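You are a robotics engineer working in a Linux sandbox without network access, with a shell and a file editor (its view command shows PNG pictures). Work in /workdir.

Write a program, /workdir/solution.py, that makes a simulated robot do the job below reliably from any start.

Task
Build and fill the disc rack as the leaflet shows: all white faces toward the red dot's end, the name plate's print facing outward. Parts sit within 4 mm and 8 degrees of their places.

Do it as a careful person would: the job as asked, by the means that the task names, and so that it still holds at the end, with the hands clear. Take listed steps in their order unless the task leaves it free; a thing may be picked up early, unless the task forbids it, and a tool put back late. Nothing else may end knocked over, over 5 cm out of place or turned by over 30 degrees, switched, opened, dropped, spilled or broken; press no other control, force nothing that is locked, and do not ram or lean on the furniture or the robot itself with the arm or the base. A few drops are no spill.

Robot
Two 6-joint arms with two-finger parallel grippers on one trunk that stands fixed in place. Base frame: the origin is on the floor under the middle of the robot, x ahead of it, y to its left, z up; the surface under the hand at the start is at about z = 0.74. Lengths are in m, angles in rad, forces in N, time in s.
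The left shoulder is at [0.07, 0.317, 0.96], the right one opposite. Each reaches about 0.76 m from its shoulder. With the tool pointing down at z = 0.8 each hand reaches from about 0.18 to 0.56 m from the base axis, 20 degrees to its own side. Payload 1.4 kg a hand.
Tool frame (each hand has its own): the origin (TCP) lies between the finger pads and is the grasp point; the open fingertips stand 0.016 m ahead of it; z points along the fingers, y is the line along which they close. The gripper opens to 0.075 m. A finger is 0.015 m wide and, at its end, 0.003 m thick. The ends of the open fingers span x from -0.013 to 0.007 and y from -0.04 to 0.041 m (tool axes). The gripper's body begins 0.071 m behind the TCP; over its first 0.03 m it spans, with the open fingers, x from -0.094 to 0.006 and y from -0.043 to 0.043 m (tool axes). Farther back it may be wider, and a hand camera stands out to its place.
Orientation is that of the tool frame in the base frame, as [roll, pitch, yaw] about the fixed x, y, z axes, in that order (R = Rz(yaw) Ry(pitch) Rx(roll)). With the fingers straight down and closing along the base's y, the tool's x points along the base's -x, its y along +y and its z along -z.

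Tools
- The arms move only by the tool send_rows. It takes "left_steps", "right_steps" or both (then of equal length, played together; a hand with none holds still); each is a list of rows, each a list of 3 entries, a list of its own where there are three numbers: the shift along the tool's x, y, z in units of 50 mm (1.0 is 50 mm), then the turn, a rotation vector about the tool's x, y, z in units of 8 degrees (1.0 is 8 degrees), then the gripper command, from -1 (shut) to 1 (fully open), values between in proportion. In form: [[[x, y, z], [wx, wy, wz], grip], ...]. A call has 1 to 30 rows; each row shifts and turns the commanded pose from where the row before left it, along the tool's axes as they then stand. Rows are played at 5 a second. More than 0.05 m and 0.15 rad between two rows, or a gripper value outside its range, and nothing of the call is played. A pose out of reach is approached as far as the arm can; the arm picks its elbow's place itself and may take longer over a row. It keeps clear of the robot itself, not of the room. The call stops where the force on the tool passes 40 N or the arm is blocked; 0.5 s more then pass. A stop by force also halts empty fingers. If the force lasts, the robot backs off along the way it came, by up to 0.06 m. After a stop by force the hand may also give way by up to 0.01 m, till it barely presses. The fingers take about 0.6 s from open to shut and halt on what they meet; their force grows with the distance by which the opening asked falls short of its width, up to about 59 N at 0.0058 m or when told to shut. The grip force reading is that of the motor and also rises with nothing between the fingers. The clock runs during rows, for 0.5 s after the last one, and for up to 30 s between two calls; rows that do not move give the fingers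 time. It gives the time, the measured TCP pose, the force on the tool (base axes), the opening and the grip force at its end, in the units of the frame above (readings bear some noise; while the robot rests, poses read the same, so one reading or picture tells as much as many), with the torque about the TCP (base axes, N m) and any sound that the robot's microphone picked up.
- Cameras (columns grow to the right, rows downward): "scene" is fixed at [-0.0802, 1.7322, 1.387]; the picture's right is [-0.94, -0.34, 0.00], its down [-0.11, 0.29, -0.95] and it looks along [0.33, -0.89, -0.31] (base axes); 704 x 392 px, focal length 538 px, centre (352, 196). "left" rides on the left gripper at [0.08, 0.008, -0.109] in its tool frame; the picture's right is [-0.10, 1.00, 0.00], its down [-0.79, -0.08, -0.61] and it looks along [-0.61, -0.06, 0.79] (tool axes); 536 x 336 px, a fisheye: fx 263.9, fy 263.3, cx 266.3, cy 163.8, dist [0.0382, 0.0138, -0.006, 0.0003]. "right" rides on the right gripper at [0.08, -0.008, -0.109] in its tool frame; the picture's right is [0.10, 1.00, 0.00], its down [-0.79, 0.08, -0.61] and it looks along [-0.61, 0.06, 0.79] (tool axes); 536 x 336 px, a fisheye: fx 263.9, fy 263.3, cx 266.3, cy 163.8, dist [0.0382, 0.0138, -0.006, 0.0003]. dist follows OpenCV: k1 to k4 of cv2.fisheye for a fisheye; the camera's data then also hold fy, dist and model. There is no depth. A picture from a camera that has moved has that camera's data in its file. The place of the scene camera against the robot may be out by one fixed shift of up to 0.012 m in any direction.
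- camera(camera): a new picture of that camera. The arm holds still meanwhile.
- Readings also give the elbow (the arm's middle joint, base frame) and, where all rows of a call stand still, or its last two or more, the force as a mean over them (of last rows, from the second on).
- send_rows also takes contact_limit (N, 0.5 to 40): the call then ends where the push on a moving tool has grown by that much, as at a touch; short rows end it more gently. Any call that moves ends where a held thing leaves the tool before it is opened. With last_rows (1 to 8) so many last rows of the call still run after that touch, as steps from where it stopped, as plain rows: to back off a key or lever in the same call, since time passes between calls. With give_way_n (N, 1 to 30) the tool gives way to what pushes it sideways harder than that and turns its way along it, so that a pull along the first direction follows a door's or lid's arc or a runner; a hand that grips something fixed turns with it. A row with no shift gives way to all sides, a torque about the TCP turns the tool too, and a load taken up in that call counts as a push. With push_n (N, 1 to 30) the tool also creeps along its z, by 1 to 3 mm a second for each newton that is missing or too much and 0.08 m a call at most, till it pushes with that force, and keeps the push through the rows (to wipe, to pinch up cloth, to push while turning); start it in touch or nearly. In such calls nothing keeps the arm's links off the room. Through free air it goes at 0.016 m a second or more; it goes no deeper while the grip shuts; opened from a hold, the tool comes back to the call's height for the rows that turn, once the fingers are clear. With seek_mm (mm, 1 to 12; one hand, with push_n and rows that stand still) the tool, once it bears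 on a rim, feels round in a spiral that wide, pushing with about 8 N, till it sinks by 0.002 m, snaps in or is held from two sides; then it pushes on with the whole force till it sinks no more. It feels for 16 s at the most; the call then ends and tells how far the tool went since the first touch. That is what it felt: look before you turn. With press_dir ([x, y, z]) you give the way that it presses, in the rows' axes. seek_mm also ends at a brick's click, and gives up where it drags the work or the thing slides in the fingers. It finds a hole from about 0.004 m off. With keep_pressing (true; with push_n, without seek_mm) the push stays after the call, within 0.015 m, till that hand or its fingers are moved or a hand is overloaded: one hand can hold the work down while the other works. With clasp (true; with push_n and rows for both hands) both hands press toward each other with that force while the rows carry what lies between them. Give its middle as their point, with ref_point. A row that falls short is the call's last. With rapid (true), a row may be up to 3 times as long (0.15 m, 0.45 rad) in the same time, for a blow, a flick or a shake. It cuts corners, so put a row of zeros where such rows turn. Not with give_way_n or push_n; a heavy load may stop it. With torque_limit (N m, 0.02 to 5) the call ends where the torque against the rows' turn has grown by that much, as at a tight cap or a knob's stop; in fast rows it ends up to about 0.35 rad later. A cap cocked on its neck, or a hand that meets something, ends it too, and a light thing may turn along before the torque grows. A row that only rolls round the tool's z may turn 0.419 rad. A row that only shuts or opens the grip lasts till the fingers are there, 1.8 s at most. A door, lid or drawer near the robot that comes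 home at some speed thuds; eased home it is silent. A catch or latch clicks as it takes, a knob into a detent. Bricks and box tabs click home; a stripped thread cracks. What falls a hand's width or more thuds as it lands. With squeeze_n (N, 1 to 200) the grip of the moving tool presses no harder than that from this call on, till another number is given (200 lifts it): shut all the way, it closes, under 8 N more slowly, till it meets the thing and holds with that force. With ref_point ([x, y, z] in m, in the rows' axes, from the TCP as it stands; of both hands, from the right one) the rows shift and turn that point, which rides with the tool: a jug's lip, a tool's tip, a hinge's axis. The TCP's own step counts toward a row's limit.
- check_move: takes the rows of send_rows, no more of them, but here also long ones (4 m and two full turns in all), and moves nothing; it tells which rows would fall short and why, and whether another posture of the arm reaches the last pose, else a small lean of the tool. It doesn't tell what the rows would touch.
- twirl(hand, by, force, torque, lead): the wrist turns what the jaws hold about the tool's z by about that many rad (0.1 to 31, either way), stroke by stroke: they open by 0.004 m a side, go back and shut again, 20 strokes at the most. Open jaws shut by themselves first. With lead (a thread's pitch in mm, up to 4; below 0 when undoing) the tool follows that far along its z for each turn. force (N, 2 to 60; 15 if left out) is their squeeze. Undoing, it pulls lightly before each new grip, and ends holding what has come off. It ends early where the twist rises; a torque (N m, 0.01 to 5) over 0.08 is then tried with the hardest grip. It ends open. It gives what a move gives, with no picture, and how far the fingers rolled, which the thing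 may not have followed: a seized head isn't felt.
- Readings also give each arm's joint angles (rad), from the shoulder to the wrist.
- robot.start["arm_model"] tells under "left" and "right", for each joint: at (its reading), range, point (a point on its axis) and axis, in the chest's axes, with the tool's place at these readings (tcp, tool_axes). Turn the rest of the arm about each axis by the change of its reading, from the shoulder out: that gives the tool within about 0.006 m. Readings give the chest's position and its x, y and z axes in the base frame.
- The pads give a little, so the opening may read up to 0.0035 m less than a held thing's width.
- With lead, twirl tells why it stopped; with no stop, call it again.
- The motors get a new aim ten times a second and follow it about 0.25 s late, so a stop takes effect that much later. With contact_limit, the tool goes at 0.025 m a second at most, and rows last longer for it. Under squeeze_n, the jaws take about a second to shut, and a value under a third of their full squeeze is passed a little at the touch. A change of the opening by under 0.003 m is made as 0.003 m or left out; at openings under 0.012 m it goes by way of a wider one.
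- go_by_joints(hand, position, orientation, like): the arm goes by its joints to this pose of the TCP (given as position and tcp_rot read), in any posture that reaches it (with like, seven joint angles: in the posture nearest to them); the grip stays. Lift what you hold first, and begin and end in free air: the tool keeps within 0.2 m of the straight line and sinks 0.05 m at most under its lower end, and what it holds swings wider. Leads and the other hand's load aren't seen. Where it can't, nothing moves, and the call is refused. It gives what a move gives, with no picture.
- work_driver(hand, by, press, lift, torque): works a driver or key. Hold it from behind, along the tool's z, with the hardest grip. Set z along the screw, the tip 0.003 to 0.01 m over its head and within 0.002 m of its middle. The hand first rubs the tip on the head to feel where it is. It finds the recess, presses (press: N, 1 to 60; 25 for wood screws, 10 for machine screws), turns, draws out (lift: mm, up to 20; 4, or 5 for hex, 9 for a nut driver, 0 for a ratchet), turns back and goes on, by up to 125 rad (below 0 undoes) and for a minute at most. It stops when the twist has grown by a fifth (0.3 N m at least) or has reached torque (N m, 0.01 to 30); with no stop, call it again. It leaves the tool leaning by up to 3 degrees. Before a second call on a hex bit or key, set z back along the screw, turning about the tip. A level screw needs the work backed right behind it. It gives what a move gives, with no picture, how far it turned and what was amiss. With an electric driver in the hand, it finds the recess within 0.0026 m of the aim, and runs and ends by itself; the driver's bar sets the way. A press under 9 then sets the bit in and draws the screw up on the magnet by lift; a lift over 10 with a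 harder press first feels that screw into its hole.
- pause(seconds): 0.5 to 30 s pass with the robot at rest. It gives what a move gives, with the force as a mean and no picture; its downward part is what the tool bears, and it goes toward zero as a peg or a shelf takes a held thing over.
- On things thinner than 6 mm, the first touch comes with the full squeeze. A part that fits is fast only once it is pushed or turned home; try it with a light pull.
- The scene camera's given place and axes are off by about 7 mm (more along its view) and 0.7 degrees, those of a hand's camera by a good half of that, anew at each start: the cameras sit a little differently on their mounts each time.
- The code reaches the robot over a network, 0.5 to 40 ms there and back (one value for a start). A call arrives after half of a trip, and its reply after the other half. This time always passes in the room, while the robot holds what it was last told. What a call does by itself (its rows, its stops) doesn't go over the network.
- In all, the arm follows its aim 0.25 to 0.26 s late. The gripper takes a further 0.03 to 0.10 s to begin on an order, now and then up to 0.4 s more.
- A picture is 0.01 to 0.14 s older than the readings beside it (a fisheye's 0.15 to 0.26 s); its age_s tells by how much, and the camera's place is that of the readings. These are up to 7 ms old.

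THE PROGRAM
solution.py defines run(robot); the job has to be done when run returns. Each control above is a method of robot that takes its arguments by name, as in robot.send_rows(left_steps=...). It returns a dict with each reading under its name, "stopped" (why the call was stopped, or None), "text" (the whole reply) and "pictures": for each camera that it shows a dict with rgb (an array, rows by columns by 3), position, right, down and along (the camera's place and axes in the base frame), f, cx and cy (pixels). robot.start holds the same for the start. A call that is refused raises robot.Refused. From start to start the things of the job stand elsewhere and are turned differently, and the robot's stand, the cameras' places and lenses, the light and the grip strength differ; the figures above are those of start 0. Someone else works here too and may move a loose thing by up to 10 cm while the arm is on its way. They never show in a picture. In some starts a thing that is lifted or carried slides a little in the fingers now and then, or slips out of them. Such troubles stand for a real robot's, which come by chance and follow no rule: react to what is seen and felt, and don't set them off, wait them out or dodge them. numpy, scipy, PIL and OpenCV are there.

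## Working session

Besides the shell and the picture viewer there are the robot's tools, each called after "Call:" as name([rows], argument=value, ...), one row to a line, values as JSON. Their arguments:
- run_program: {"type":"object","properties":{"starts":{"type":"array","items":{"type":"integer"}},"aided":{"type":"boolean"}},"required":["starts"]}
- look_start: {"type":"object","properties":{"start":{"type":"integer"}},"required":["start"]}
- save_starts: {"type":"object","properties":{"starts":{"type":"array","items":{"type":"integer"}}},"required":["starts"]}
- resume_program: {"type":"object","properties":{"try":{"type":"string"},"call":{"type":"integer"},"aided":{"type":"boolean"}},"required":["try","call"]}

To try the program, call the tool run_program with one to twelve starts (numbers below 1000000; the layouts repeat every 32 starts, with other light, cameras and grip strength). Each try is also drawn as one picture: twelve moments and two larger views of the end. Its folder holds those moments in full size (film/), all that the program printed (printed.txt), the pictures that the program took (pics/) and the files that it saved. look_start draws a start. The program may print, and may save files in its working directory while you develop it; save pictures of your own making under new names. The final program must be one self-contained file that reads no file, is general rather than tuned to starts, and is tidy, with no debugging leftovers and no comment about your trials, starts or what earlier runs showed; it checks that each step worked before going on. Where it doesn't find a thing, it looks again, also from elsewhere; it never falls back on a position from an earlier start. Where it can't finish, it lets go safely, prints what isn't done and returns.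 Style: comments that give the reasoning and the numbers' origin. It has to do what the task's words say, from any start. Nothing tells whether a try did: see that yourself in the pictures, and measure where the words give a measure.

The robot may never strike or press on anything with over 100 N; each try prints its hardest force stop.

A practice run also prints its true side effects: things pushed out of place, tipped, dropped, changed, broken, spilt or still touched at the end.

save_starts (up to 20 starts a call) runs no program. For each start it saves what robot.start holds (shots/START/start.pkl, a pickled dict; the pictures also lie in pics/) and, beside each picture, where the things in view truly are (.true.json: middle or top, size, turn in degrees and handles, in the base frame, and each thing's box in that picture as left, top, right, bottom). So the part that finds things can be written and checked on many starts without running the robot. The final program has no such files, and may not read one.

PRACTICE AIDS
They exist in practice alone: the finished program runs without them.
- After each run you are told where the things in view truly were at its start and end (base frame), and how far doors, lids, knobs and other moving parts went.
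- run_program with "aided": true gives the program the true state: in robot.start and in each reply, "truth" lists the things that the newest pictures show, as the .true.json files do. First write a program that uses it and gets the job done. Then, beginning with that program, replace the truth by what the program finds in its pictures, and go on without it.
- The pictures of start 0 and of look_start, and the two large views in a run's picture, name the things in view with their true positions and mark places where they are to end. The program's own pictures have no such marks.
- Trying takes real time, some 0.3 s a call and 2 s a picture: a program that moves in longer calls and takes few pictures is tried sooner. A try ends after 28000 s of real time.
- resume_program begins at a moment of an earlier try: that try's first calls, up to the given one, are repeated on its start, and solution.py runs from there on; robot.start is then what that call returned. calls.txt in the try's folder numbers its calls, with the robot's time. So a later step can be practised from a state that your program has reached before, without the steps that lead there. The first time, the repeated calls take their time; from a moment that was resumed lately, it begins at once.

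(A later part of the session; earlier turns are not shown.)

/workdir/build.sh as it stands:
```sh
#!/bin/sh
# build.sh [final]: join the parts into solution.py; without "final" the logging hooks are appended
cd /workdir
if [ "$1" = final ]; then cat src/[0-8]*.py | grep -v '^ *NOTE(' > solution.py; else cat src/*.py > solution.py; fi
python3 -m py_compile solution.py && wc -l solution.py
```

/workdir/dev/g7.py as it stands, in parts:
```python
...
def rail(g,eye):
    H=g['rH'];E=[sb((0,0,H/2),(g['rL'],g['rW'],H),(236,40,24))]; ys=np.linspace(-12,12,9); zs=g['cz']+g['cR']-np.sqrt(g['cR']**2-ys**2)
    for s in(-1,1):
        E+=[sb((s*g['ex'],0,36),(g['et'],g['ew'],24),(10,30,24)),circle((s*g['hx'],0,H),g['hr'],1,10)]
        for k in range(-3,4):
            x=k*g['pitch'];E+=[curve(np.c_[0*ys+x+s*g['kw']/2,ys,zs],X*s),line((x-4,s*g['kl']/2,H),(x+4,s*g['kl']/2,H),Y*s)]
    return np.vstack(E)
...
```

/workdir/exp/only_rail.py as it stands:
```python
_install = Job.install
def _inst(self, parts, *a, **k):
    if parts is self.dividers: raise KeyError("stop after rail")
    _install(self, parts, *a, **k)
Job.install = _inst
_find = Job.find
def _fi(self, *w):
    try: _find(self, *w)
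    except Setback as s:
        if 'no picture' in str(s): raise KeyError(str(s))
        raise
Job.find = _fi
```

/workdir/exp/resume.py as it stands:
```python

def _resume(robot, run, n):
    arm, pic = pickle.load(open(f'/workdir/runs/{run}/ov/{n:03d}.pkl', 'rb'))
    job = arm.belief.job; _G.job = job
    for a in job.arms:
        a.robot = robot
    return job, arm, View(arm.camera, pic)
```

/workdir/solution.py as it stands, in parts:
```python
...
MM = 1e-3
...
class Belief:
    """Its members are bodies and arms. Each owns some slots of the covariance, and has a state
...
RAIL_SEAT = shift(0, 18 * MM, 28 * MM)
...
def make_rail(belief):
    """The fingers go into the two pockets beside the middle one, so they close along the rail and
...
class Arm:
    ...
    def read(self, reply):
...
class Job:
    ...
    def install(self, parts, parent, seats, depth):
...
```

Call:
resume_program(try="046_start538", call=53)

```text
start 538: the program ran to its end; ended at 109 s after 0 calls; force stops 0; side effects: none; picture: runs/047_start538/film.png
truly, at the start (base frame, m): rack plinth middle [0.451, 0.318, 0.761], turned -99.0 degrees; rack rail middle [0.268, 0.249, 0.764], turned -80.0 degrees; divider middle [0.426, 0.686, 0.767], turned -125.0 degrees; divider middle [0.406, 0.657, 0.767], turned -125.0 degrees; divider middle [0.385, 0.627, 0.767], turned -125.0 degrees; divider middle [0.365, 0.597, 0.767], turned -125.0 degrees; divider middle [0.48, 0.648, 0.767], turned -125.0 degrees; divider middle [0.46, 0.619, 0.767], turned -125.0 degrees; divider middle [0.439, 0.589, 0.767], turned -125.0 degrees; name plate middle [0.494, 0.573, 0.761], turned -125.0 degrees; show disc middle [0.338, -0.055, 0.745], turned 174.0 degrees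; show disc middle [0.254, 0.057, 0.745], turned -92.0 degrees; show disc middle [0.534, -0.002, 0.745], turned -12.0 degrees; show disc middle [0.407, 0.126, 0.745], turned -82.0 degrees; show disc middle [0.423, 0.038, 0.745], turned -103.0 degrees; show disc middle [0.424, -0.061, 0.745], turned -151.0 degrees
truly, at the end (base frame, m): rack plinth middle [0.451, 0.318, 0.761], turned -99.0 degrees; rack rail middle [0.327, 0.138, 0.76], turned -84.0 degrees; divider middle [0.426, 0.686, 0.767], turned -125.0 degrees; divider middle [0.406, 0.657, 0.767], turned -125.0 degrees; divider middle [0.385, 0.627, 0.767], turned -125.0 degrees; divider middle [0.365, 0.597, 0.767], turned -125.0 degrees; divider middle [0.48, 0.648, 0.767], turned -125.0 degrees; divider middle [0.46, 0.619, 0.767], turned -125.0 degrees; divider middle [0.439, 0.589, 0.767], turned -125.0 degrees; name plate middle [0.494, 0.573, 0.761], turned -125.0 degrees; show disc middle [0.338, -0.055, 0.745], turned 174.0 degrees; show disc middle [0.254, 0.057, 0.745], turned -92.0 degrees; show disc middle [0.534, -0.002, 0.745], turned -12.0 degrees; show disc middle [0.407, 0.126, 0.745], turned -82.0 degrees; show disc middle [0.423, 0.038, 0.745], turned -103.0 degrees; show disc middle [0.424, -0.061, 0.745], turned -151.0 degrees
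KeyError: 'left'
robot 0s, real 0s, cpu 0s, 0 pictures
```

```bash
cd /workdir && cat > /tmp/r.py <<'E'
def _run(robot):
    job, arm, view = _resume(robot, '046_start538', 15)
    job.rail.grips = make_rail(Belief()).grips
    job.install([job.rail], job.plinth, [RAIL_SEAT], depth=14 * MM)
E
./build.sh && cat exp/only_rail.py exp/resume.py /tmp/r.py >> solution.py
```

```text
2103 solution.py
```

Call:
resume_program(try="046_start538", call=54)

```text
start 538: the program ran to its end; ended at 213 s after 63 calls; force stops 0; side effects: none; picture: runs/048_start538/film.png
truly, at the start (base frame, m): rack plinth middle [0.451, 0.318, 0.761], turned -99.0 degrees; rack rail middle [0.268, 0.249, 0.764], turned -80.0 degrees; divider middle [0.426, 0.686, 0.767], turned -125.0 degrees; divider middle [0.406, 0.657, 0.767], turned -125.0 degrees; divider middle [0.385, 0.627, 0.767], turned -125.0 degrees; divider middle [0.365, 0.597, 0.767], turned -125.0 degrees; divider middle [0.48, 0.648, 0.767], turned -125.0 degrees; divider middle [0.46, 0.619, 0.767], turned -125.0 degrees; divider middle [0.439, 0.589, 0.767], turned -125.0 degrees; name plate middle [0.494, 0.573, 0.761], turned -125.0 degrees; show disc middle [0.338, -0.055, 0.745], turned 174.0 degrees; show disc middle [0.254, 0.057, 0.745], turned -92.0 degrees; show disc middle [0.534, -0.002, 0.745], turned -12.0 degrees; show disc middle [0.407, 0.126, 0.745], turned -82.0 degrees; show disc middle [0.423, 0.038, 0.745], turned -103.0 degrees; show disc middle [0.424, -0.061, 0.745], turned -151.0 degrees
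truly, at the end (base frame, m): rack plinth middle [0.451, 0.318, 0.761], turned -99.0 degrees; rack rail middle [0.468, 0.315, 0.792], turned 81.0 degrees; divider middle [0.426, 0.686, 0.767], turned -125.0 degrees; divider middle [0.406, 0.657, 0.767], turned -125.0 degrees; divider middle [0.385, 0.627, 0.767], turned -125.0 degrees; divider middle [0.365, 0.597, 0.767], turned -125.0 degrees; divider middle [0.48, 0.648, 0.767], turned -125.0 degrees; divider middle [0.46, 0.619, 0.767], turned -125.0 degrees; divider middle [0.439, 0.589, 0.767], turned -125.0 degrees; name plate middle [0.494, 0.573, 0.761], turned -125.0 degrees; show disc middle [0.338, -0.055, 0.745], turned 174.0 degrees; show disc middle [0.254, 0.057, 0.745], turned -92.0 degrees; show disc middle [0.534, -0.002, 0.745], turned -12.0 degrees; show disc middle [0.407, 0.126, 0.745], turned -82.0 degrees; show disc middle [0.423, 0.038, 0.745], turned -103.0 degrees; show disc middle [0.424, -0.061, 0.745], turned -151.0 degrees
robot 213s, real 127s, cpu 42s, 19 pictures
```

```bash
cd /workdir/dev && cut -c1-110 ../runs/048_start538/log.txt; python3 - <<'E'
import cv2
im=cv2.imread('/workdir/runs/048_start538/film.png')[:600]; cv2.imwrite('/workdir/v/m.png',im)
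E
```

```text
110s c3 p1 stock 0 discs lost lef:0.92 pli:0.85 pli:0.94 hol:0.91 rai:0.00 rai:0.00 rai:0.00 rai:0.00 rai:0.00
117s c6 p2 stock 0 discs lost lef:0.92 pli:0.85 pli:0.85 hol:1.00 rai:0.00 rai:0.00 rai:0.00 rai:0.00 rai:0.60
124s c9 p3 stock 0 discs lost lef:0.92 pli:0.87 pli:0.92 hol:0.87 rai:0.00 rai:0.00 rai:0.00 rai:0.00 rai:0.81
131s c12 p4 stock 0 discs lost lef:0.92 pli:0.86 pli:0.89 hol:1.00 rai:0.00 rai:0.00 rai:0.60 rai:0.00 rai:0.0
138s c15 p5 stock 0 discs lost lef:0.98 pli:0.83 pli:0.91 hol:0.79 rai:0.00 rai:0.00 rai:0.00 rai:0.80 rai:0.6
146s c18 p6 stock 0 discs lost lef:0.92 pli:0.84 pli:0.89 hol:0.00 rai:0.00 rai:0.00 rai:0.00 rai:0.00 rai:0.0
154s c21 p7 stock 0 discs lost lef:0.90 pli:0.87 pli:0.98 hol:0.70 rai:0.00 rai:0.00 rai:0.00 rai:0.00 rai:0.6
161s c24 p8 stock 0 discs lost lef:0.91 pli:0.88 pli:0.94 hol:0.00 rai:0.00 rai:0.00 rai:0.00 rai:0.00 rai:0.8
161s c24 p8 RELAY rail left 0.21 
170s c27 p9 aim rail [-0.7  2.1  0.4 -0.1  0.2 -0.1] rai:0.74 rai:0.00
171s c29 p10 aim rail [ 0.2  0.8  2.8 -0.1  0.7 -0.2] rai:0.81
173s c31 p11 aim rail [ 0.2  0.5  1.5 -0.6  0.3 -0.1] rai:0.81
186s c39 p11 PLAN rail left 0.25 left 0.17 6 6 
192s c42 p12 aim rail [-2.5  0.1 -6.6  0.3 -0.7 -0.9] rai:0.81
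193s c44 p13 aim rail [-0.2  0.3  0.3  0.5 -0.4 -0.6] rai:0.82
195s c46 p14 aim rail [ 0.6  0.2 -0.4  0.3 -0.5 -0.2] rai:0.81
203s c52 p15 aim plinth [-0.9  2.  -0.8 -0.1  0.7  0.2] pli:0.89 rai:0.83
206s c55 p16 aim plinth [-1.  -0.9 -1.2  0.2 -0.1 -0.2] pli:0.93 rai:0.89
208s c57 p17 A rail [ 0.18  0.16 -7.73] [-0.07  0.26 -0.28] [0.7 1.3 0.6] pli:0.95 rai:0.91
210s c59 p18 C rail [  0.17  -0.33 -13.64] [ 0.32  0.36 -0.  ] [-0.5  0.1  2.8] pli:0.95 rai:0.88
213s c63 p19 SEATED rail 0.88 True pli:0.90
```

View /workdir/v/m.png

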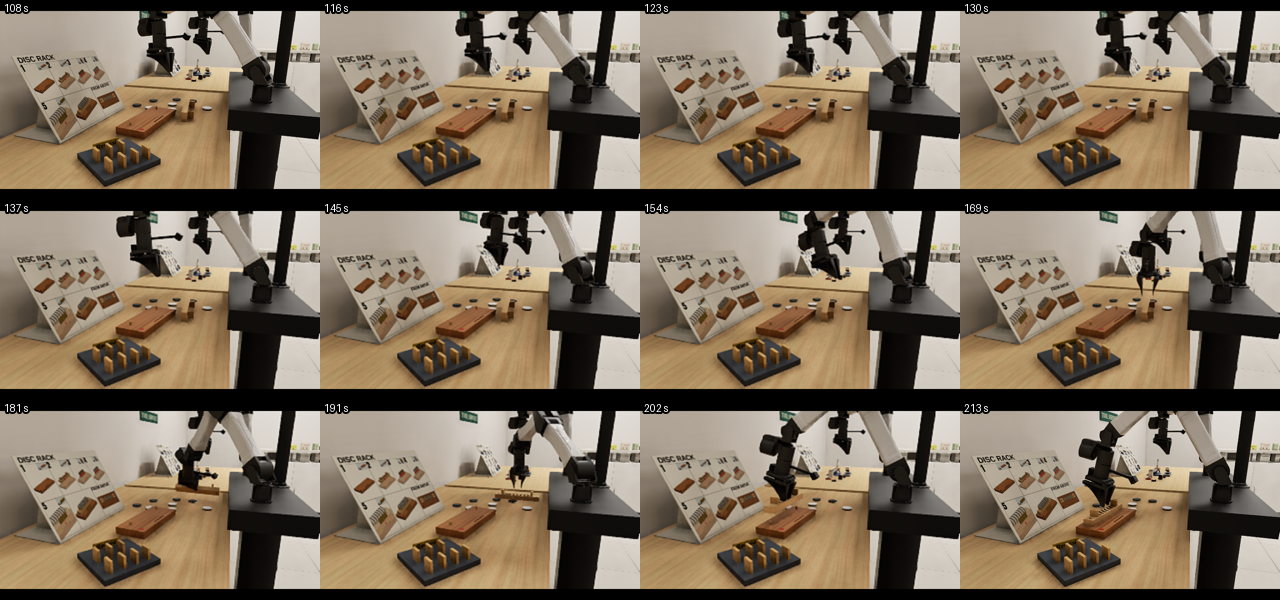

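```bash
cd /workdir && cat build.sh && ./build.sh final && awk 'length>100' solution.py | wc -l; grep -c NOTE solution.py; wc -l solution.py; python3 -m pyflakes solution.py 2>&1 | head; python3 -c "import ast;ast.parse(open('/workdir/solution.py').read());print('ok')"; cp solution.py solution_049.py; rm -rf src_049; cp -r src src_049; ls src
```

```text
#!/bin/sh
# build.sh [final]: join the parts into solution.py; without "final" the logging hooks are appended
cd /workdir
if [ "$1" = final ]; then cat src/[0-8]*.py | grep -v '^ *NOTE(' > solution.py; else cat src/*.py > solution.py; fi
python3 -m py_compile solution.py && wc -l solution.py
2039 solution.py
0
0
2039 solution.py
python3.13: No module named pyflakes
ok
10_geometry.py
20_shapes.py
30_belief.py
40_vision.py
45_parts.py
50_arm.py
55_plan.py
60_job.py
90_dev.py
```

Call:
run_program(starts=[544,545,546,547,548,549,550,551,552,553,554])

```text
start 544: the program ran to its end; ended at 809 s after 703 calls; force stops 0; side effects: none; picture: runs/049_start544/film.png
truly, at the start (base frame, m): rack plinth middle [0.496, 0.232, 0.761], turned -103.0 degrees; rack rail middle [0.295, 0.183, 0.764], turned 71.0 degrees; divider middle [0.393, 0.561, 0.767], turned -52.0 degrees; divider middle [0.415, 0.532, 0.767], turned -52.0 degrees; divider middle [0.438, 0.504, 0.767], turned -52.0 degrees; divider middle [0.46, 0.476, 0.767], turned -52.0 degrees; divider middle [0.445, 0.601, 0.767], turned -52.0 degrees; divider middle [0.467, 0.573, 0.767], turned -52.0 degrees; divider middle [0.489, 0.545, 0.767], turned -52.0 degrees; name plate middle [0.521, 0.592, 0.761], turned -52.0 degrees; show disc middle [0.477, -0.176, 0.745], turned 44.0 degrees; show disc middle [0.32, -0.074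, 0.745], turned -112.0 degrees; show disc middle [0.357, 0.014, 0.745], turned -73.0 degrees; show disc middle [0.427, 0.025, 0.745], turned -72.0 degrees; show disc middle [0.411, -0.088, 0.745], turned -81.0 degrees; show disc middle [0.271, 0.019, 0.745], turned 87.0 degrees
truly, at the end (base frame, m): rack plinth middle [0.496, 0.232, 0.761], turned -103.0 degrees; rack rail middle [0.513, 0.228, 0.792], turned 77.0 degrees; divider middle [0.513, 0.228, 0.795], turned -103.0 degrees; divider middle [0.509, 0.209, 0.795], turned -103.0 degrees; divider middle [0.504, 0.189, 0.795], turned -103.0 degrees; divider middle [0.5, 0.171, 0.795], turned -103.0 degrees; name plate middle [0.455, 0.241, 0.774], turned -103.0 degrees; show disc middle [0.503, 0.18, 0.809], turned 167.0 degrees; show disc middle [0.524, 0.275, 0.809], turned 167.0 degrees; show disc middle [0.52, 0.256, 0.809], turned -13.0 degrees; show disc middle [0.511, 0.218, 0.809], turned 168.0 degrees; show disc middle [0.515, 0.237, 0.809], turned 167.0 degrees; show disc middle [0.527, 0.293, 0.809], turned 167.0 degrees; show disc middle [0.507, 0.199, 0.809], turned 167.0 degrees; show disc middle [0.498, 0.162, 0.809], turned -13.0 degrees; slotted block middle [0.468, 0.551, 0.748], turned -52.0 degrees

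start 545: the program ran to its end; ended at 813 s after 693 calls; force stops 0; side effects: none; picture: runs/049_start545/film.png
truly, at the start (base frame, m): rack plinth middle [0.491, 0.236, 0.761], turned -102.0 degrees; rack rail middle [0.28, 0.29, 0.764], turned -37.0 degrees; divider middle [0.4, 0.546, 0.767], turned -79.0 degrees; divider middle [0.407, 0.51, 0.767], turned -79.0 degrees; divider middle [0.414, 0.475, 0.767], turned -79.0 degrees; divider middle [0.421, 0.44, 0.767], turned -79.0 degrees; divider middle [0.465, 0.559, 0.767], turned -79.0 degrees; divider middle [0.472, 0.523, 0.767], turned -79.0 degrees; divider middle [0.479, 0.488, 0.767], turned -79.0 degrees; name plate middle [0.529, 0.516, 0.761], turned -79.0 degrees; show disc middle [0.257, -0.067, 0.745], turned -118.0 degrees; show disc middle [0.245, 0.012, 0.745], turned -105.0 degrees; show disc middle [0.597, -0.099, 0.745], turned 31.0 degrees; show disc middle [0.398, 0.021, 0.745], turned -97.0 degrees; show disc middle [0.498, -0.046, 0.745], turned -79.0 degrees; show disc middle [0.49, -0.188, 0.745], turned -24.0 degrees
truly, at the end (base frame, m): rack plinth middle [0.491, 0.236, 0.761], turned -102.0 degrees; rack rail middle [0.508, 0.233, 0.792], turned -102.0 degrees; divider middle [0.508, 0.233, 0.795], turned -102.0 degrees; divider middle [0.504, 0.214, 0.795], turned -102.0 degrees; divider middle [0.499, 0.195, 0.795], turned -102.0 degrees; divider middle [0.495, 0.176, 0.795], turned -102.0 degrees; name plate middle [0.45, 0.245, 0.774], turned -102.0 degrees; show disc middle [0.518, 0.28, 0.809], turned 167.0 degrees; show disc middle [0.522, 0.299, 0.809], turned -12.0 degrees; show disc middle [0.493, 0.166, 0.809], turned 168.0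 degrees; show disc middle [0.509, 0.242, 0.809], turned 168.0 degrees; show disc middle [0.506, 0.223, 0.809], turned 167.0 degrees; show disc middle [0.502, 0.205, 0.809], turned -12.0 degrees; show disc middle [0.498, 0.185, 0.809], turned 168.0 degrees; show disc middle [0.514, 0.262, 0.809], turned -12.0 degrees; slotted block middle [0.462, 0.503, 0.748], turned -79.0 degrees

start 546: the program ran to its end; ended at 852 s after 710 calls; force stops 0; side effects: none; picture: runs/049_start546/film.png
truly, at the start (base frame, m): rack plinth middle [0.457, 0.213, 0.761], turned -93.0 degrees; rack rail middle [0.355, 0.23, 0.764], turned -90.0 degrees; divider middle [0.392, 0.6, 0.767], turned -96.0 degrees; divider middle [0.389, 0.564, 0.767], turned -96.0 degrees; divider middle [0.385, 0.528, 0.767], turned -96.0 degrees; divider middle [0.381, 0.493, 0.767], turned -96.0 degrees; divider middle [0.458, 0.593, 0.767], turned -96.0 degrees; divider middle [0.454, 0.557, 0.767], turned -96.0 degrees; divider middle [0.45, 0.521, 0.767], turned -96.0 degrees; name plate middle [0.506, 0.533, 0.761], turned -96.0 degrees; show disc middle [0.259, 0.226, 0.745], turned 116.0 degrees; show disc middle [0.34, -0.008, 0.745], turned -91.0 degrees; show disc middle [0.563, -0.12, 0.745], turned -65.0 degrees; show disc middle [0.445, 0.014, 0.745], turned -83.0 degrees; show disc middle [0.37, -0.094, 0.745], turned -95.0 degrees; show disc middle [0.624, -0.028, 0.745], turned -134.0 degrees
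truly, at the end (base frame, m): rack plinth middle [0.457, 0.213, 0.761], turned -93.0 degrees; rack rail middle [0.474, 0.212, 0.792], turned -93.0 degrees; divider middle [0.473, 0.193, 0.795], turned -93.0 degrees; divider middle [0.472, 0.173, 0.795], turned -93.0 degrees; divider middle [0.471, 0.154, 0.795], turned -93.0 degrees; name plate middle [0.415, 0.216, 0.774], turned -93.0 degrees; show disc middle [0.476, 0.241, 0.809], turned 177.0 degrees; show disc middle [0.477, 0.261, 0.809], turned 177.0 degrees; show disc middle [0.472, 0.163, 0.809], turned -3.0 degrees; show disc middle [0.474, 0.203, 0.809], turned 177.0 degrees; show disc middle [0.475, 0.222, 0.809], turned 177.0 degrees; show disc middle [0.47, 0.144, 0.809], turned -3.0 degrees; show disc middle [0.473, 0.184, 0.809], turned 177.0 degrees; show disc middle [0.479, 0.281, 0.809], turned 177.0 degrees; slotted block middle [0.439, 0.541, 0.748], turned -96.0 degrees; leaflet middle [0.693, 0.25, 0.873], turned -90.0 degrees

start 547: the program ran to its end; ended at 789 s after 640 calls; force stops 0; side effects: none; picture: runs/049_start547/film.png
truly, at the start (base frame, m): rack plinth middle [0.566, 0.237, 0.761], turned -101.0 degrees; rack rail middle [0.346, 0.27, 0.764], turned -66.0 degrees; divider middle [0.357, 0.556, 0.767], turned -96.0 degrees; divider middle [0.353, 0.52, 0.767], turned -96.0 degrees; divider middle [0.349, 0.485, 0.767], turned -96.0 degrees; divider middle [0.345, 0.449, 0.767], turned -96.0 degrees; divider middle [0.422, 0.549, 0.767], turned -96.0 degrees; divider middle [0.418, 0.513, 0.767], turned -96.0 degrees; divider middle [0.414, 0.477, 0.767], turned -96.0 degrees; name plate middle [0.47, 0.489, 0.761], turned -96.0 degrees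; show disc middle [0.289, 0.062, 0.745], turned 155.0 degrees; show disc middle [0.392, 0.073, 0.745], turned -84.0 degrees; show disc middle [0.284, -0.109, 0.745], turned 81.0 degrees; show disc middle [0.467, 0.02, 0.745], turned -92.0 degrees; show disc middle [0.494, -0.053, 0.745], turned -110.0 degrees; show disc middle [0.391, -0.235, 0.745], turned -93.0 degrees
truly, at the end (base frame, m): rack plinth middle [0.536, 0.242, 0.761], turned -101.0 degrees; rack rail middle [0.553, 0.238, 0.792], turned -101.0 degrees; divider middle [0.553, 0.238, 0.795], turned -101.0 degrees; divider middle [0.549, 0.219, 0.795], turned -101.0 degrees; divider middle [0.545, 0.2, 0.795], turned -101.0 degrees; divider middle [0.541, 0.181, 0.795], turned -101.0 degrees; name plate middle [0.494, 0.25, 0.774], turned -101.0 degrees; show disc middle [0.566, 0.304, 0.809], turned 169.0 degrees; show disc middle [0.559, 0.267, 0.809], turned 169.0 degrees; show disc middle [0.562, 0.286, 0.809], turned 169.0 degrees; show disc middle [0.551, 0.229, 0.809], turned 169.0 degrees; show disc middle [0.548, 0.209, 0.809], turned 168.0 degrees; show disc middle [0.555, 0.248, 0.809], turned -11.0 degrees; show disc middle [0.543, 0.191, 0.809], turned 169.0 degrees; show disc middle [0.539, 0.171, 0.809], turned -11.0 degrees; slotted block middle [0.403, 0.497, 0.748], turned -96.0 degrees

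start 548: the program ran to its end; ended at 809 s after 661 calls; force stops 0; side effects: none; picture: runs/049_start548/film.png
truly, at the start (base frame, m): rack plinth middle [0.618, 0.208, 0.761], turned -104.0 degrees; rack rail middle [0.415, 0.208, 0.764], turned -100.0 degrees; divider middle [0.431, 0.545, 0.767], turned -80.0 degrees; divider middle [0.438, 0.51, 0.767], turned -80.0 degrees; divider middle [0.444, 0.474, 0.767], turned -80.0 degrees; divider middle [0.45, 0.439, 0.767], turned -80.0 degrees; divider middle [0.496, 0.557, 0.767], turned -80.0 degrees; divider middle [0.503, 0.521, 0.767], turned -80.0 degrees; divider middle [0.509, 0.486, 0.767], turned -80.0 degrees; name plate middle [0.559, 0.513, 0.761], turned -80.0 degrees; show disc middle [0.68, 0.0, 0.745], turned 83.0 degrees; show disc middle [0.448, -0.065, 0.745], turned -63.0 degrees; show disc middle [0.333, -0.142, 0.745], turned 41.0 degrees; show disc middle [0.492, 0.014, 0.745], turned -72.0 degrees; show disc middle [0.602, -0.081, 0.745], turned -95.0 degrees; show disc middle [0.458, -0.204, 0.745], turned -136.0 degrees
truly, at the end (base frame, m): rack plinth middle [0.525, 0.228, 0.761], turned -104.0 degrees; rack rail middle [0.542, 0.225, 0.792], turned -104.0 degrees; divider middle [0.543, 0.225, 0.795], turned -104.0 degrees; divider middle [0.538, 0.206, 0.795], turned -104.0 degrees; divider middle [0.533, 0.187, 0.795], turned -104.0 degrees; divider middle [0.528, 0.168, 0.795], turned -104.0 degrees; name plate middle [0.484, 0.239, 0.774], turned -104.0 degrees; show disc middle [0.526, 0.159, 0.809], turned 166.0 degrees; show disc middle [0.549, 0.252, 0.809], turned 166.0 degrees; show disc middle [0.559, 0.291, 0.809], turned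 166.0 degrees; show disc middle [0.545, 0.234, 0.809], turned 167.0 degrees; show disc middle [0.531, 0.177, 0.809], turned 166.0 degrees; show disc middle [0.54, 0.216, 0.809], turned -14.0 degrees; show disc middle [0.535, 0.197, 0.809], turned 166.0 degrees; show disc middle [0.554, 0.272, 0.809], turned 166.0 degrees; slotted block middle [0.492, 0.501, 0.748], turned -80.0 degrees

start 549: the program ran to its end; ended at 748 s after 618 calls; force stops 0; side effects: none; picture: runs/049_start549/film.png
truly, at the start (base frame, m): rack plinth middle [0.504, 0.235, 0.761], turned 91.0 degrees; rack rail middle [0.295, 0.163, 0.764], turned -148.0 degrees; divider middle [0.434, 0.558, 0.767], turned -76.0 degrees; divider middle [0.443, 0.523, 0.767], turned -76.0 degrees; divider middle [0.451, 0.488, 0.767], turned -76.0 degrees; divider middle [0.46, 0.453, 0.767], turned -76.0 degrees; divider middle [0.498, 0.574, 0.767], turned -76.0 degrees; divider middle [0.507, 0.539, 0.767], turned -76.0 degrees; divider middle [0.515, 0.504, 0.767], turned -76.0 degrees; name plate middle [0.563, 0.535, 0.761], turned -76.0 degrees; show disc middle [0.246, -0.037, 0.745], turned -177.0 degrees; show disc middle [0.335, -0.045, 0.745], turned -82.0 degrees; show disc middle [0.525, -0.172, 0.745], turned 59.0 degrees; show disc middle [0.426, 0.025, 0.745], turned -72.0 degrees; show disc middle [0.469, -0.076, 0.745], turned -126.0 degrees; show disc middle [0.408, -0.226, 0.745], turned 157.0 degrees
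truly, at the end (base frame, m): rack plinth middle [0.504, 0.235, 0.761], turned 91.0 degrees; rack rail middle [0.486, 0.235, 0.792], turned -89.0 degrees; divider middle [0.486, 0.176, 0.795], turned -89.0 degrees; divider middle [0.486, 0.196, 0.795], turned -89.0 degrees; divider middle [0.486, 0.216, 0.795], turned -89.0 degrees; divider middle [0.485, 0.254, 0.795], turned -89.0 degrees; name plate middle [0.546, 0.235, 0.774], turned 91.0 degrees; show disc middle [0.486, 0.167, 0.809], turned 1.0 degrees; show disc middle [0.486, 0.185, 0.809], turned 1.0 degrees; show disc middle [0.485, 0.303, 0.809], turned 1.0 degrees; show disc middle [0.486, 0.226, 0.809], turned 1.0 degrees; show disc middle [0.486, 0.264, 0.809], turned 1.0 degrees; show disc middle [0.485, 0.245, 0.809], turned 1.0 degrees; show disc middle [0.485, 0.284, 0.809], turned 1.0 degrees; show disc middle [0.486, 0.206, 0.809], turned -179.0 degrees; slotted block middle [0.498, 0.518, 0.748], turned -76.0 degrees

start 550: the program ran to its end; ended at 866 s after 716 calls; force stops 0; side effects: none; picture: runs/049_start550/film.png
truly, at the start (base frame, m): rack plinth middle [0.461, 0.171, 0.761], turned -93.0 degrees; rack rail middle [0.288, 0.285, 0.764], turned -50.0 degrees; divider middle [0.431, 0.511, 0.767], turned -92.0 degrees; divider middle [0.43, 0.475, 0.767], turned -92.0 degrees; divider middle [0.429, 0.439, 0.767], turned -92.0 degrees; divider middle [0.428, 0.403, 0.767], turned -92.0 degrees; divider middle [0.497, 0.509, 0.767], turned -92.0 degrees; divider middle [0.496, 0.473, 0.767], turned -92.0 degrees; divider middle [0.495, 0.437, 0.767], turned -92.0 degrees; name plate middle [0.55, 0.453, 0.761], turned -92.0 degrees; show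 disc middle [0.571, 0.169, 0.745], turned -69.0 degrees; show disc middle [0.364, -0.091, 0.745], turned -59.0 degrees; show disc middle [0.346, 0.058, 0.745], turned 86.0 degrees; show disc middle [0.386, -0.013, 0.745], turned -92.0 degrees; show disc middle [0.448, -0.017, 0.745], turned -87.0 degrees; show disc middle [0.46, -0.147, 0.745], turned -58.0 degrees
truly, at the end (base frame, m): rack plinth middle [0.461, 0.171, 0.761], turned -93.0 degrees; rack rail middle [0.479, 0.17, 0.792], turned 87.0 degrees; divider middle [0.482, 0.228, 0.795], turned -93.0 degrees; divider middle [0.48, 0.209, 0.795], turned -93.0 degrees; divider middle [0.479, 0.19, 0.795], turned -93.0 degrees; divider middle [0.478, 0.17, 0.795], turned -93.0 degrees; divider middle [0.477, 0.151, 0.795], turned -93.0 degrees; name plate middle [0.419, 0.174, 0.774], turned -93.0 degrees; show disc middle [0.481, 0.219, 0.809], turned -3.0 degrees; show disc middle [0.479, 0.18, 0.809], turned 177.0 degrees; show disc middle [0.48, 0.199, 0.809], turned 177.0 degrees; show disc middle [0.477, 0.161, 0.809], turned 177.0 degrees; show disc middle [0.477, 0.141, 0.809], turned 177.0 degrees; show disc middle [0.476, 0.122, 0.809], turned -3.0 degrees; show disc middle [0.475, 0.102, 0.809], turned 177.0 degrees; show disc middle [0.482, 0.239, 0.809], turned -3.0 degrees
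Trying again, as no free place is known for the rail.

start 551: the program ran to its end; ended at 836 s after 698 calls; force stops 0; side effects: none; picture: runs/049_start551/film.png
truly, at the start (base frame, m): rack plinth middle [0.505, 0.232, 0.761], turned 93.0 degrees; rack rail middle [0.327, 0.296, 0.764], turned 134.0 degrees; divider middle [0.466, 0.547, 0.767], turned -77.0 degrees; divider middle [0.475, 0.512, 0.767], turned -77.0 degrees; divider middle [0.483, 0.477, 0.767], turned -77.0 degrees; divider middle [0.491, 0.442, 0.767], turned -77.0 degrees; divider middle [0.531, 0.562, 0.767], turned -77.0 degrees; divider middle [0.539, 0.527, 0.767], turned -77.0 degrees; divider middle [0.547, 0.492, 0.767], turned -77.0 degrees; name plate middle [0.596, 0.522, 0.761], turned -77.0 degrees; show disc middle [0.625, -0.232, 0.745], turned 48.0 degrees; show disc middle [0.405, -0.016, 0.745], turned -114.0 degrees; show disc middle [0.376, 0.078, 0.745], turned -58.0 degrees; show disc middle [0.524, 0.036, 0.745], turned -77.0 degrees; show disc middle [0.39, -0.109, 0.745], turned -87.0 degrees; show disc middle [0.311, -0.115, 0.745], turned -62.0 degrees
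truly, at the end (base frame, m): rack plinth middle [0.505, 0.232, 0.761], turned 93.0 degrees; rack rail middle [0.487, 0.231, 0.792], turned 93.0 degrees; divider middle [0.489, 0.172, 0.795], turned -87.0 degrees; divider middle [0.488, 0.192, 0.795], turned -87.0 degrees; divider middle [0.487, 0.211, 0.795], turned -87.0 degrees; divider middle [0.486, 0.231, 0.795], turned -87.0 degrees; name plate middle [0.547, 0.234, 0.774], turned 93.0 degrees; show disc middle [0.483, 0.3, 0.809], turned 3.0 degrees; show disc middle [0.488, 0.22, 0.809], turned 3.0 degrees; show disc middle [0.489, 0.182, 0.809], turned -177.0 degrees; show disc middle [0.486, 0.26, 0.809], turned 3.0 degrees; show disc middle [0.488, 0.201, 0.809], turned 3.0 degrees; show disc middle [0.49, 0.162, 0.809], turned -177.0 degrees; show disc middle [0.485, 0.28, 0.809], turned 3.0 degrees; show disc middle [0.487, 0.24, 0.809], turned -177.0 degrees; slotted block middle [0.531, 0.506, 0.748], turned -77.0 degrees

start 552: the program ran to its end; ended at 863 s after 702 calls; force stops 0; side effects: none; picture: runs/049_start552/film.png
truly, at the start (base frame, m): rack plinth middle [0.516, 0.105, 0.761], turned -86.0 degrees; rack rail middle [0.323, 0.18, 0.764], turned -48.0 degrees; divider middle [0.429, 0.442, 0.767], turned -77.0 degrees; divider middle [0.437, 0.407, 0.767], turned -77.0 degrees; divider middle [0.445, 0.372, 0.767], turned -77.0 degrees; divider middle [0.454, 0.337, 0.767], turned -77.0 degrees; divider middle [0.493, 0.457, 0.767], turned -77.0 degrees; divider middle [0.501, 0.422, 0.767], turned -77.0 degrees; divider middle [0.51, 0.387, 0.767], turned -77.0 degrees; name plate middle [0.558, 0.417, 0.761], turned -77.0 degrees; show disc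 middle [0.748, -0.266, 0.745], turned 124.0 degrees; show disc middle [0.411, -0.151, 0.745], turned -65.0 degrees; show disc middle [0.333, 0.024, 0.745], turned 105.0 degrees; show disc middle [0.492, -0.088, 0.745], turned -90.0 degrees; show disc middle [0.508, -0.214, 0.745], turned -116.0 degrees; show disc middle [0.398, -0.051, 0.745], turned -172.0 degrees
truly, at the end (base frame, m): rack plinth middle [0.479, 0.136, 0.761], turned -86.0 degrees; rack rail middle [0.496, 0.138, 0.792], turned -86.0 degrees; divider middle [0.491, 0.196, 0.795], turned -86.0 degrees; divider middle [0.493, 0.177, 0.795], turned -86.0 degrees; divider middle [0.494, 0.157, 0.795], turned -86.0 degrees; name plate middle [0.436, 0.133, 0.774], turned -86.0 degrees; show disc middle [0.502, 0.069, 0.809], turned -176.0 degrees; show disc middle [0.494, 0.166, 0.809], turned -176.0 degrees; show disc middle [0.49, 0.206, 0.809], turned -176.0 degrees; show disc middle [0.495, 0.148, 0.809], turned -176.0 degrees; show disc middle [0.498, 0.109, 0.809], turned -176.0 degrees; show disc middle [0.492, 0.186, 0.809], turned -176.0 degrees; show disc middle [0.5, 0.09, 0.809], turned -176.0 degrees; show disc middle [0.496, 0.129, 0.809], turned 4.0 degrees; slotted block middle [0.492, 0.401, 0.748], turned -77.0 degrees

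start 553: the program ran to its end; ended at 1013 s after 790 calls; force stops 0; side effects: none; picture: runs/049_start553/film.png
truly, at the start (base frame, m): rack plinth middle [0.422, 0.23, 0.761], turned -91.0 degrees; rack rail middle [0.222, 0.202, 0.764], turned -121.0 degrees; divider middle [0.324, 0.534, 0.767], turned -72.0 degrees; divider middle [0.336, 0.5, 0.767], turned -72.0 degrees; divider middle [0.347, 0.465, 0.767], turned -72.0 degrees; divider middle [0.358, 0.431, 0.767], turned -72.0 degrees; divider middle [0.387, 0.554, 0.767], turned -72.0 degrees; divider middle [0.398, 0.52, 0.767], turned -72.0 degrees; divider middle [0.41, 0.486, 0.767], turned -72.0 degrees; name plate middle [0.455, 0.52, 0.761], turned -72.0 degrees; show disc middle [0.254, -0.019, 0.745], turned -20.0 degrees; show disc middle [0.18, -0.032, 0.745], turned -102.0 degrees; show disc middle [0.369, -0.186, 0.745], turned -22.0 degrees; show disc middle [0.401, 0.021, 0.745], turned -70.0 degrees; show disc middle [0.343, -0.096, 0.745], turned -70.0 degrees; show disc middle [0.24, -0.159, 0.745], turned -92.0 degrees
truly, at the end (base frame, m): rack plinth middle [0.422, 0.23, 0.761], turned -91.0 degrees; rack rail middle [0.439, 0.23, 0.792], turned -91.0 degrees; divider middle [0.439, 0.23, 0.795], turned -91.0 degrees; divider middle [0.439, 0.211, 0.795], turned -91.0 degrees; divider middle [0.439, 0.191, 0.795], turned -91.0 degrees; divider middle [0.438, 0.171, 0.795], turned -91.0 degrees; name plate middle [0.38, 0.231, 0.774], turned -91.0 degrees; show disc middle [0.44, 0.279, 0.809], turned -1.0 degrees; show disc middle [0.44, 0.299, 0.809], turned -1.0 degrees; show disc middle [0.438, 0.2, 0.809], turned -1.0 degrees; show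 disc middle [0.439, 0.22, 0.809], turned 179.0 degrees; show disc middle [0.44, 0.239, 0.809], turned 179.0 degrees; show disc middle [0.44, 0.259, 0.809], turned -1.0 degrees; show disc middle [0.438, 0.182, 0.809], turned 179.0 degrees; show disc middle [0.437, 0.162, 0.809], turned 179.0 degrees; slotted block middle [0.391, 0.499, 0.748], turned -72.0 degrees
Trying again, as no free place is known for the rail.
Trying again, as the rail has slipped out of the fingers.
Trying again, as the rail is not where it was.
Trying again, as the rail has slipped out of the fingers.
Trying again, as no free place is known for the rail.

start 554: the program ran to its end; ended at 922 s after 792 calls; force stops 0; side effects: none; picture: runs/049_start554/film.png
truly, at the start (base frame, m): rack plinth middle [0.513, 0.17, 0.761], turned -95.0 degrees; rack rail middle [0.293, 0.245, 0.764], turned -132.0 degrees; divider middle [0.376, 0.539, 0.767], turned -98.0 degrees; divider middle [0.371, 0.504, 0.767], turned -98.0 degrees; divider middle [0.366, 0.468, 0.767], turned -98.0 degrees; divider middle [0.361, 0.432, 0.767], turned -98.0 degrees; divider middle [0.442, 0.53, 0.767], turned -98.0 degrees; divider middle [0.436, 0.494, 0.767], turned -98.0 degrees; divider middle [0.431, 0.459, 0.767], turned -98.0 degrees; name plate middle [0.487, 0.469, 0.761], turned -98.0 degrees; show disc middle [0.51, -0.145, 0.745], turned -94.0 degrees; show disc middle [0.373, 0.016, 0.745], turned -104.0 degrees; show disc middle [0.262, 0.089, 0.745], turned -161.0 degrees; show disc middle [0.448, -0.016, 0.745], turned -93.0 degrees; show disc middle [0.374, -0.12, 0.745], turned -80.0 degrees; show disc middle [0.229, -0.178, 0.745], turned 71.0 degrees
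truly, at the end (base frame, m): rack plinth middle [0.513, 0.17, 0.761], turned -95.0 degrees; rack rail middle [0.53, 0.168, 0.792], turned -95.0 degrees; divider middle [0.53, 0.168, 0.795], turned -95.0 degrees; divider middle [0.529, 0.148, 0.795], turned -95.0 degrees; divider middle [0.527, 0.129, 0.795], turned -95.0 degrees; divider middle [0.525, 0.11, 0.795], turned -95.0 degrees; name plate middle [0.471, 0.173, 0.774], turned -95.0 degrees; show disc middle [0.525, 0.099, 0.809], turned -5.0 degrees; show disc middle [0.531, 0.178, 0.809], turned 175.0 degrees; show disc middle [0.534, 0.216, 0.809], turned 175.0 degrees; show disc middle [0.528, 0.139, 0.809], turned 175.0 degrees; show disc middle [0.529, 0.158, 0.809], turned 175.0 degrees; show disc middle [0.533, 0.197, 0.809], turned 175.0 degrees; show disc middle [0.526, 0.119, 0.809], turned 175.0 degrees; show disc middle [0.537, 0.236, 0.809], turned -5.0 degrees; slotted block middle [0.421, 0.478, 0.748], turned -98.0 degrees
```

```bash
cd /workdir/dev && python3 fin.py 049; cat fin.py; for d in ../runs/049_start*; do echo $d; cat $d/printed.txt; done
```

```text
import sys,glob,cv2,numpy as np
from dbg import mont
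ims=[]
for d in sorted(glob.glob(f'/workdir/runs/{sys.argv[1]}*')):
    p=sorted(glob.glob(d+'/pics/*.png')+glob.glob(d+'/pics/*.jpg'))[-int(sys.argv[2]) if len(sys.argv)>2 else -1]
    im=cv2.resize(cv2.imread(p),(804,504),interpolation=cv2.INTER_CUBIC); cv2.putText(im,d[14:]+' '+p.split('/')[-1],(5,495),0,.7,(0,255,255),2); ims.append(im)
mont(ims,3)
../runs/049_start544
../runs/049_start545
../runs/049_start546
../runs/049_start547
../runs/049_start548
../runs/049_start549
../runs/049_start550
Trying again, as no free place is known for the rail.
../runs/049_start551
../runs/049_start552
../runs/049_start553
Trying again, as no free place is known for the rail.
Trying again, as the rail has slipped out of the fingers.
Trying again, as the rail is not where it was.
Trying again, as the rail has slipped out of the fingers.
Trying again, as no free place is known for the rail.
../runs/049_start554
```

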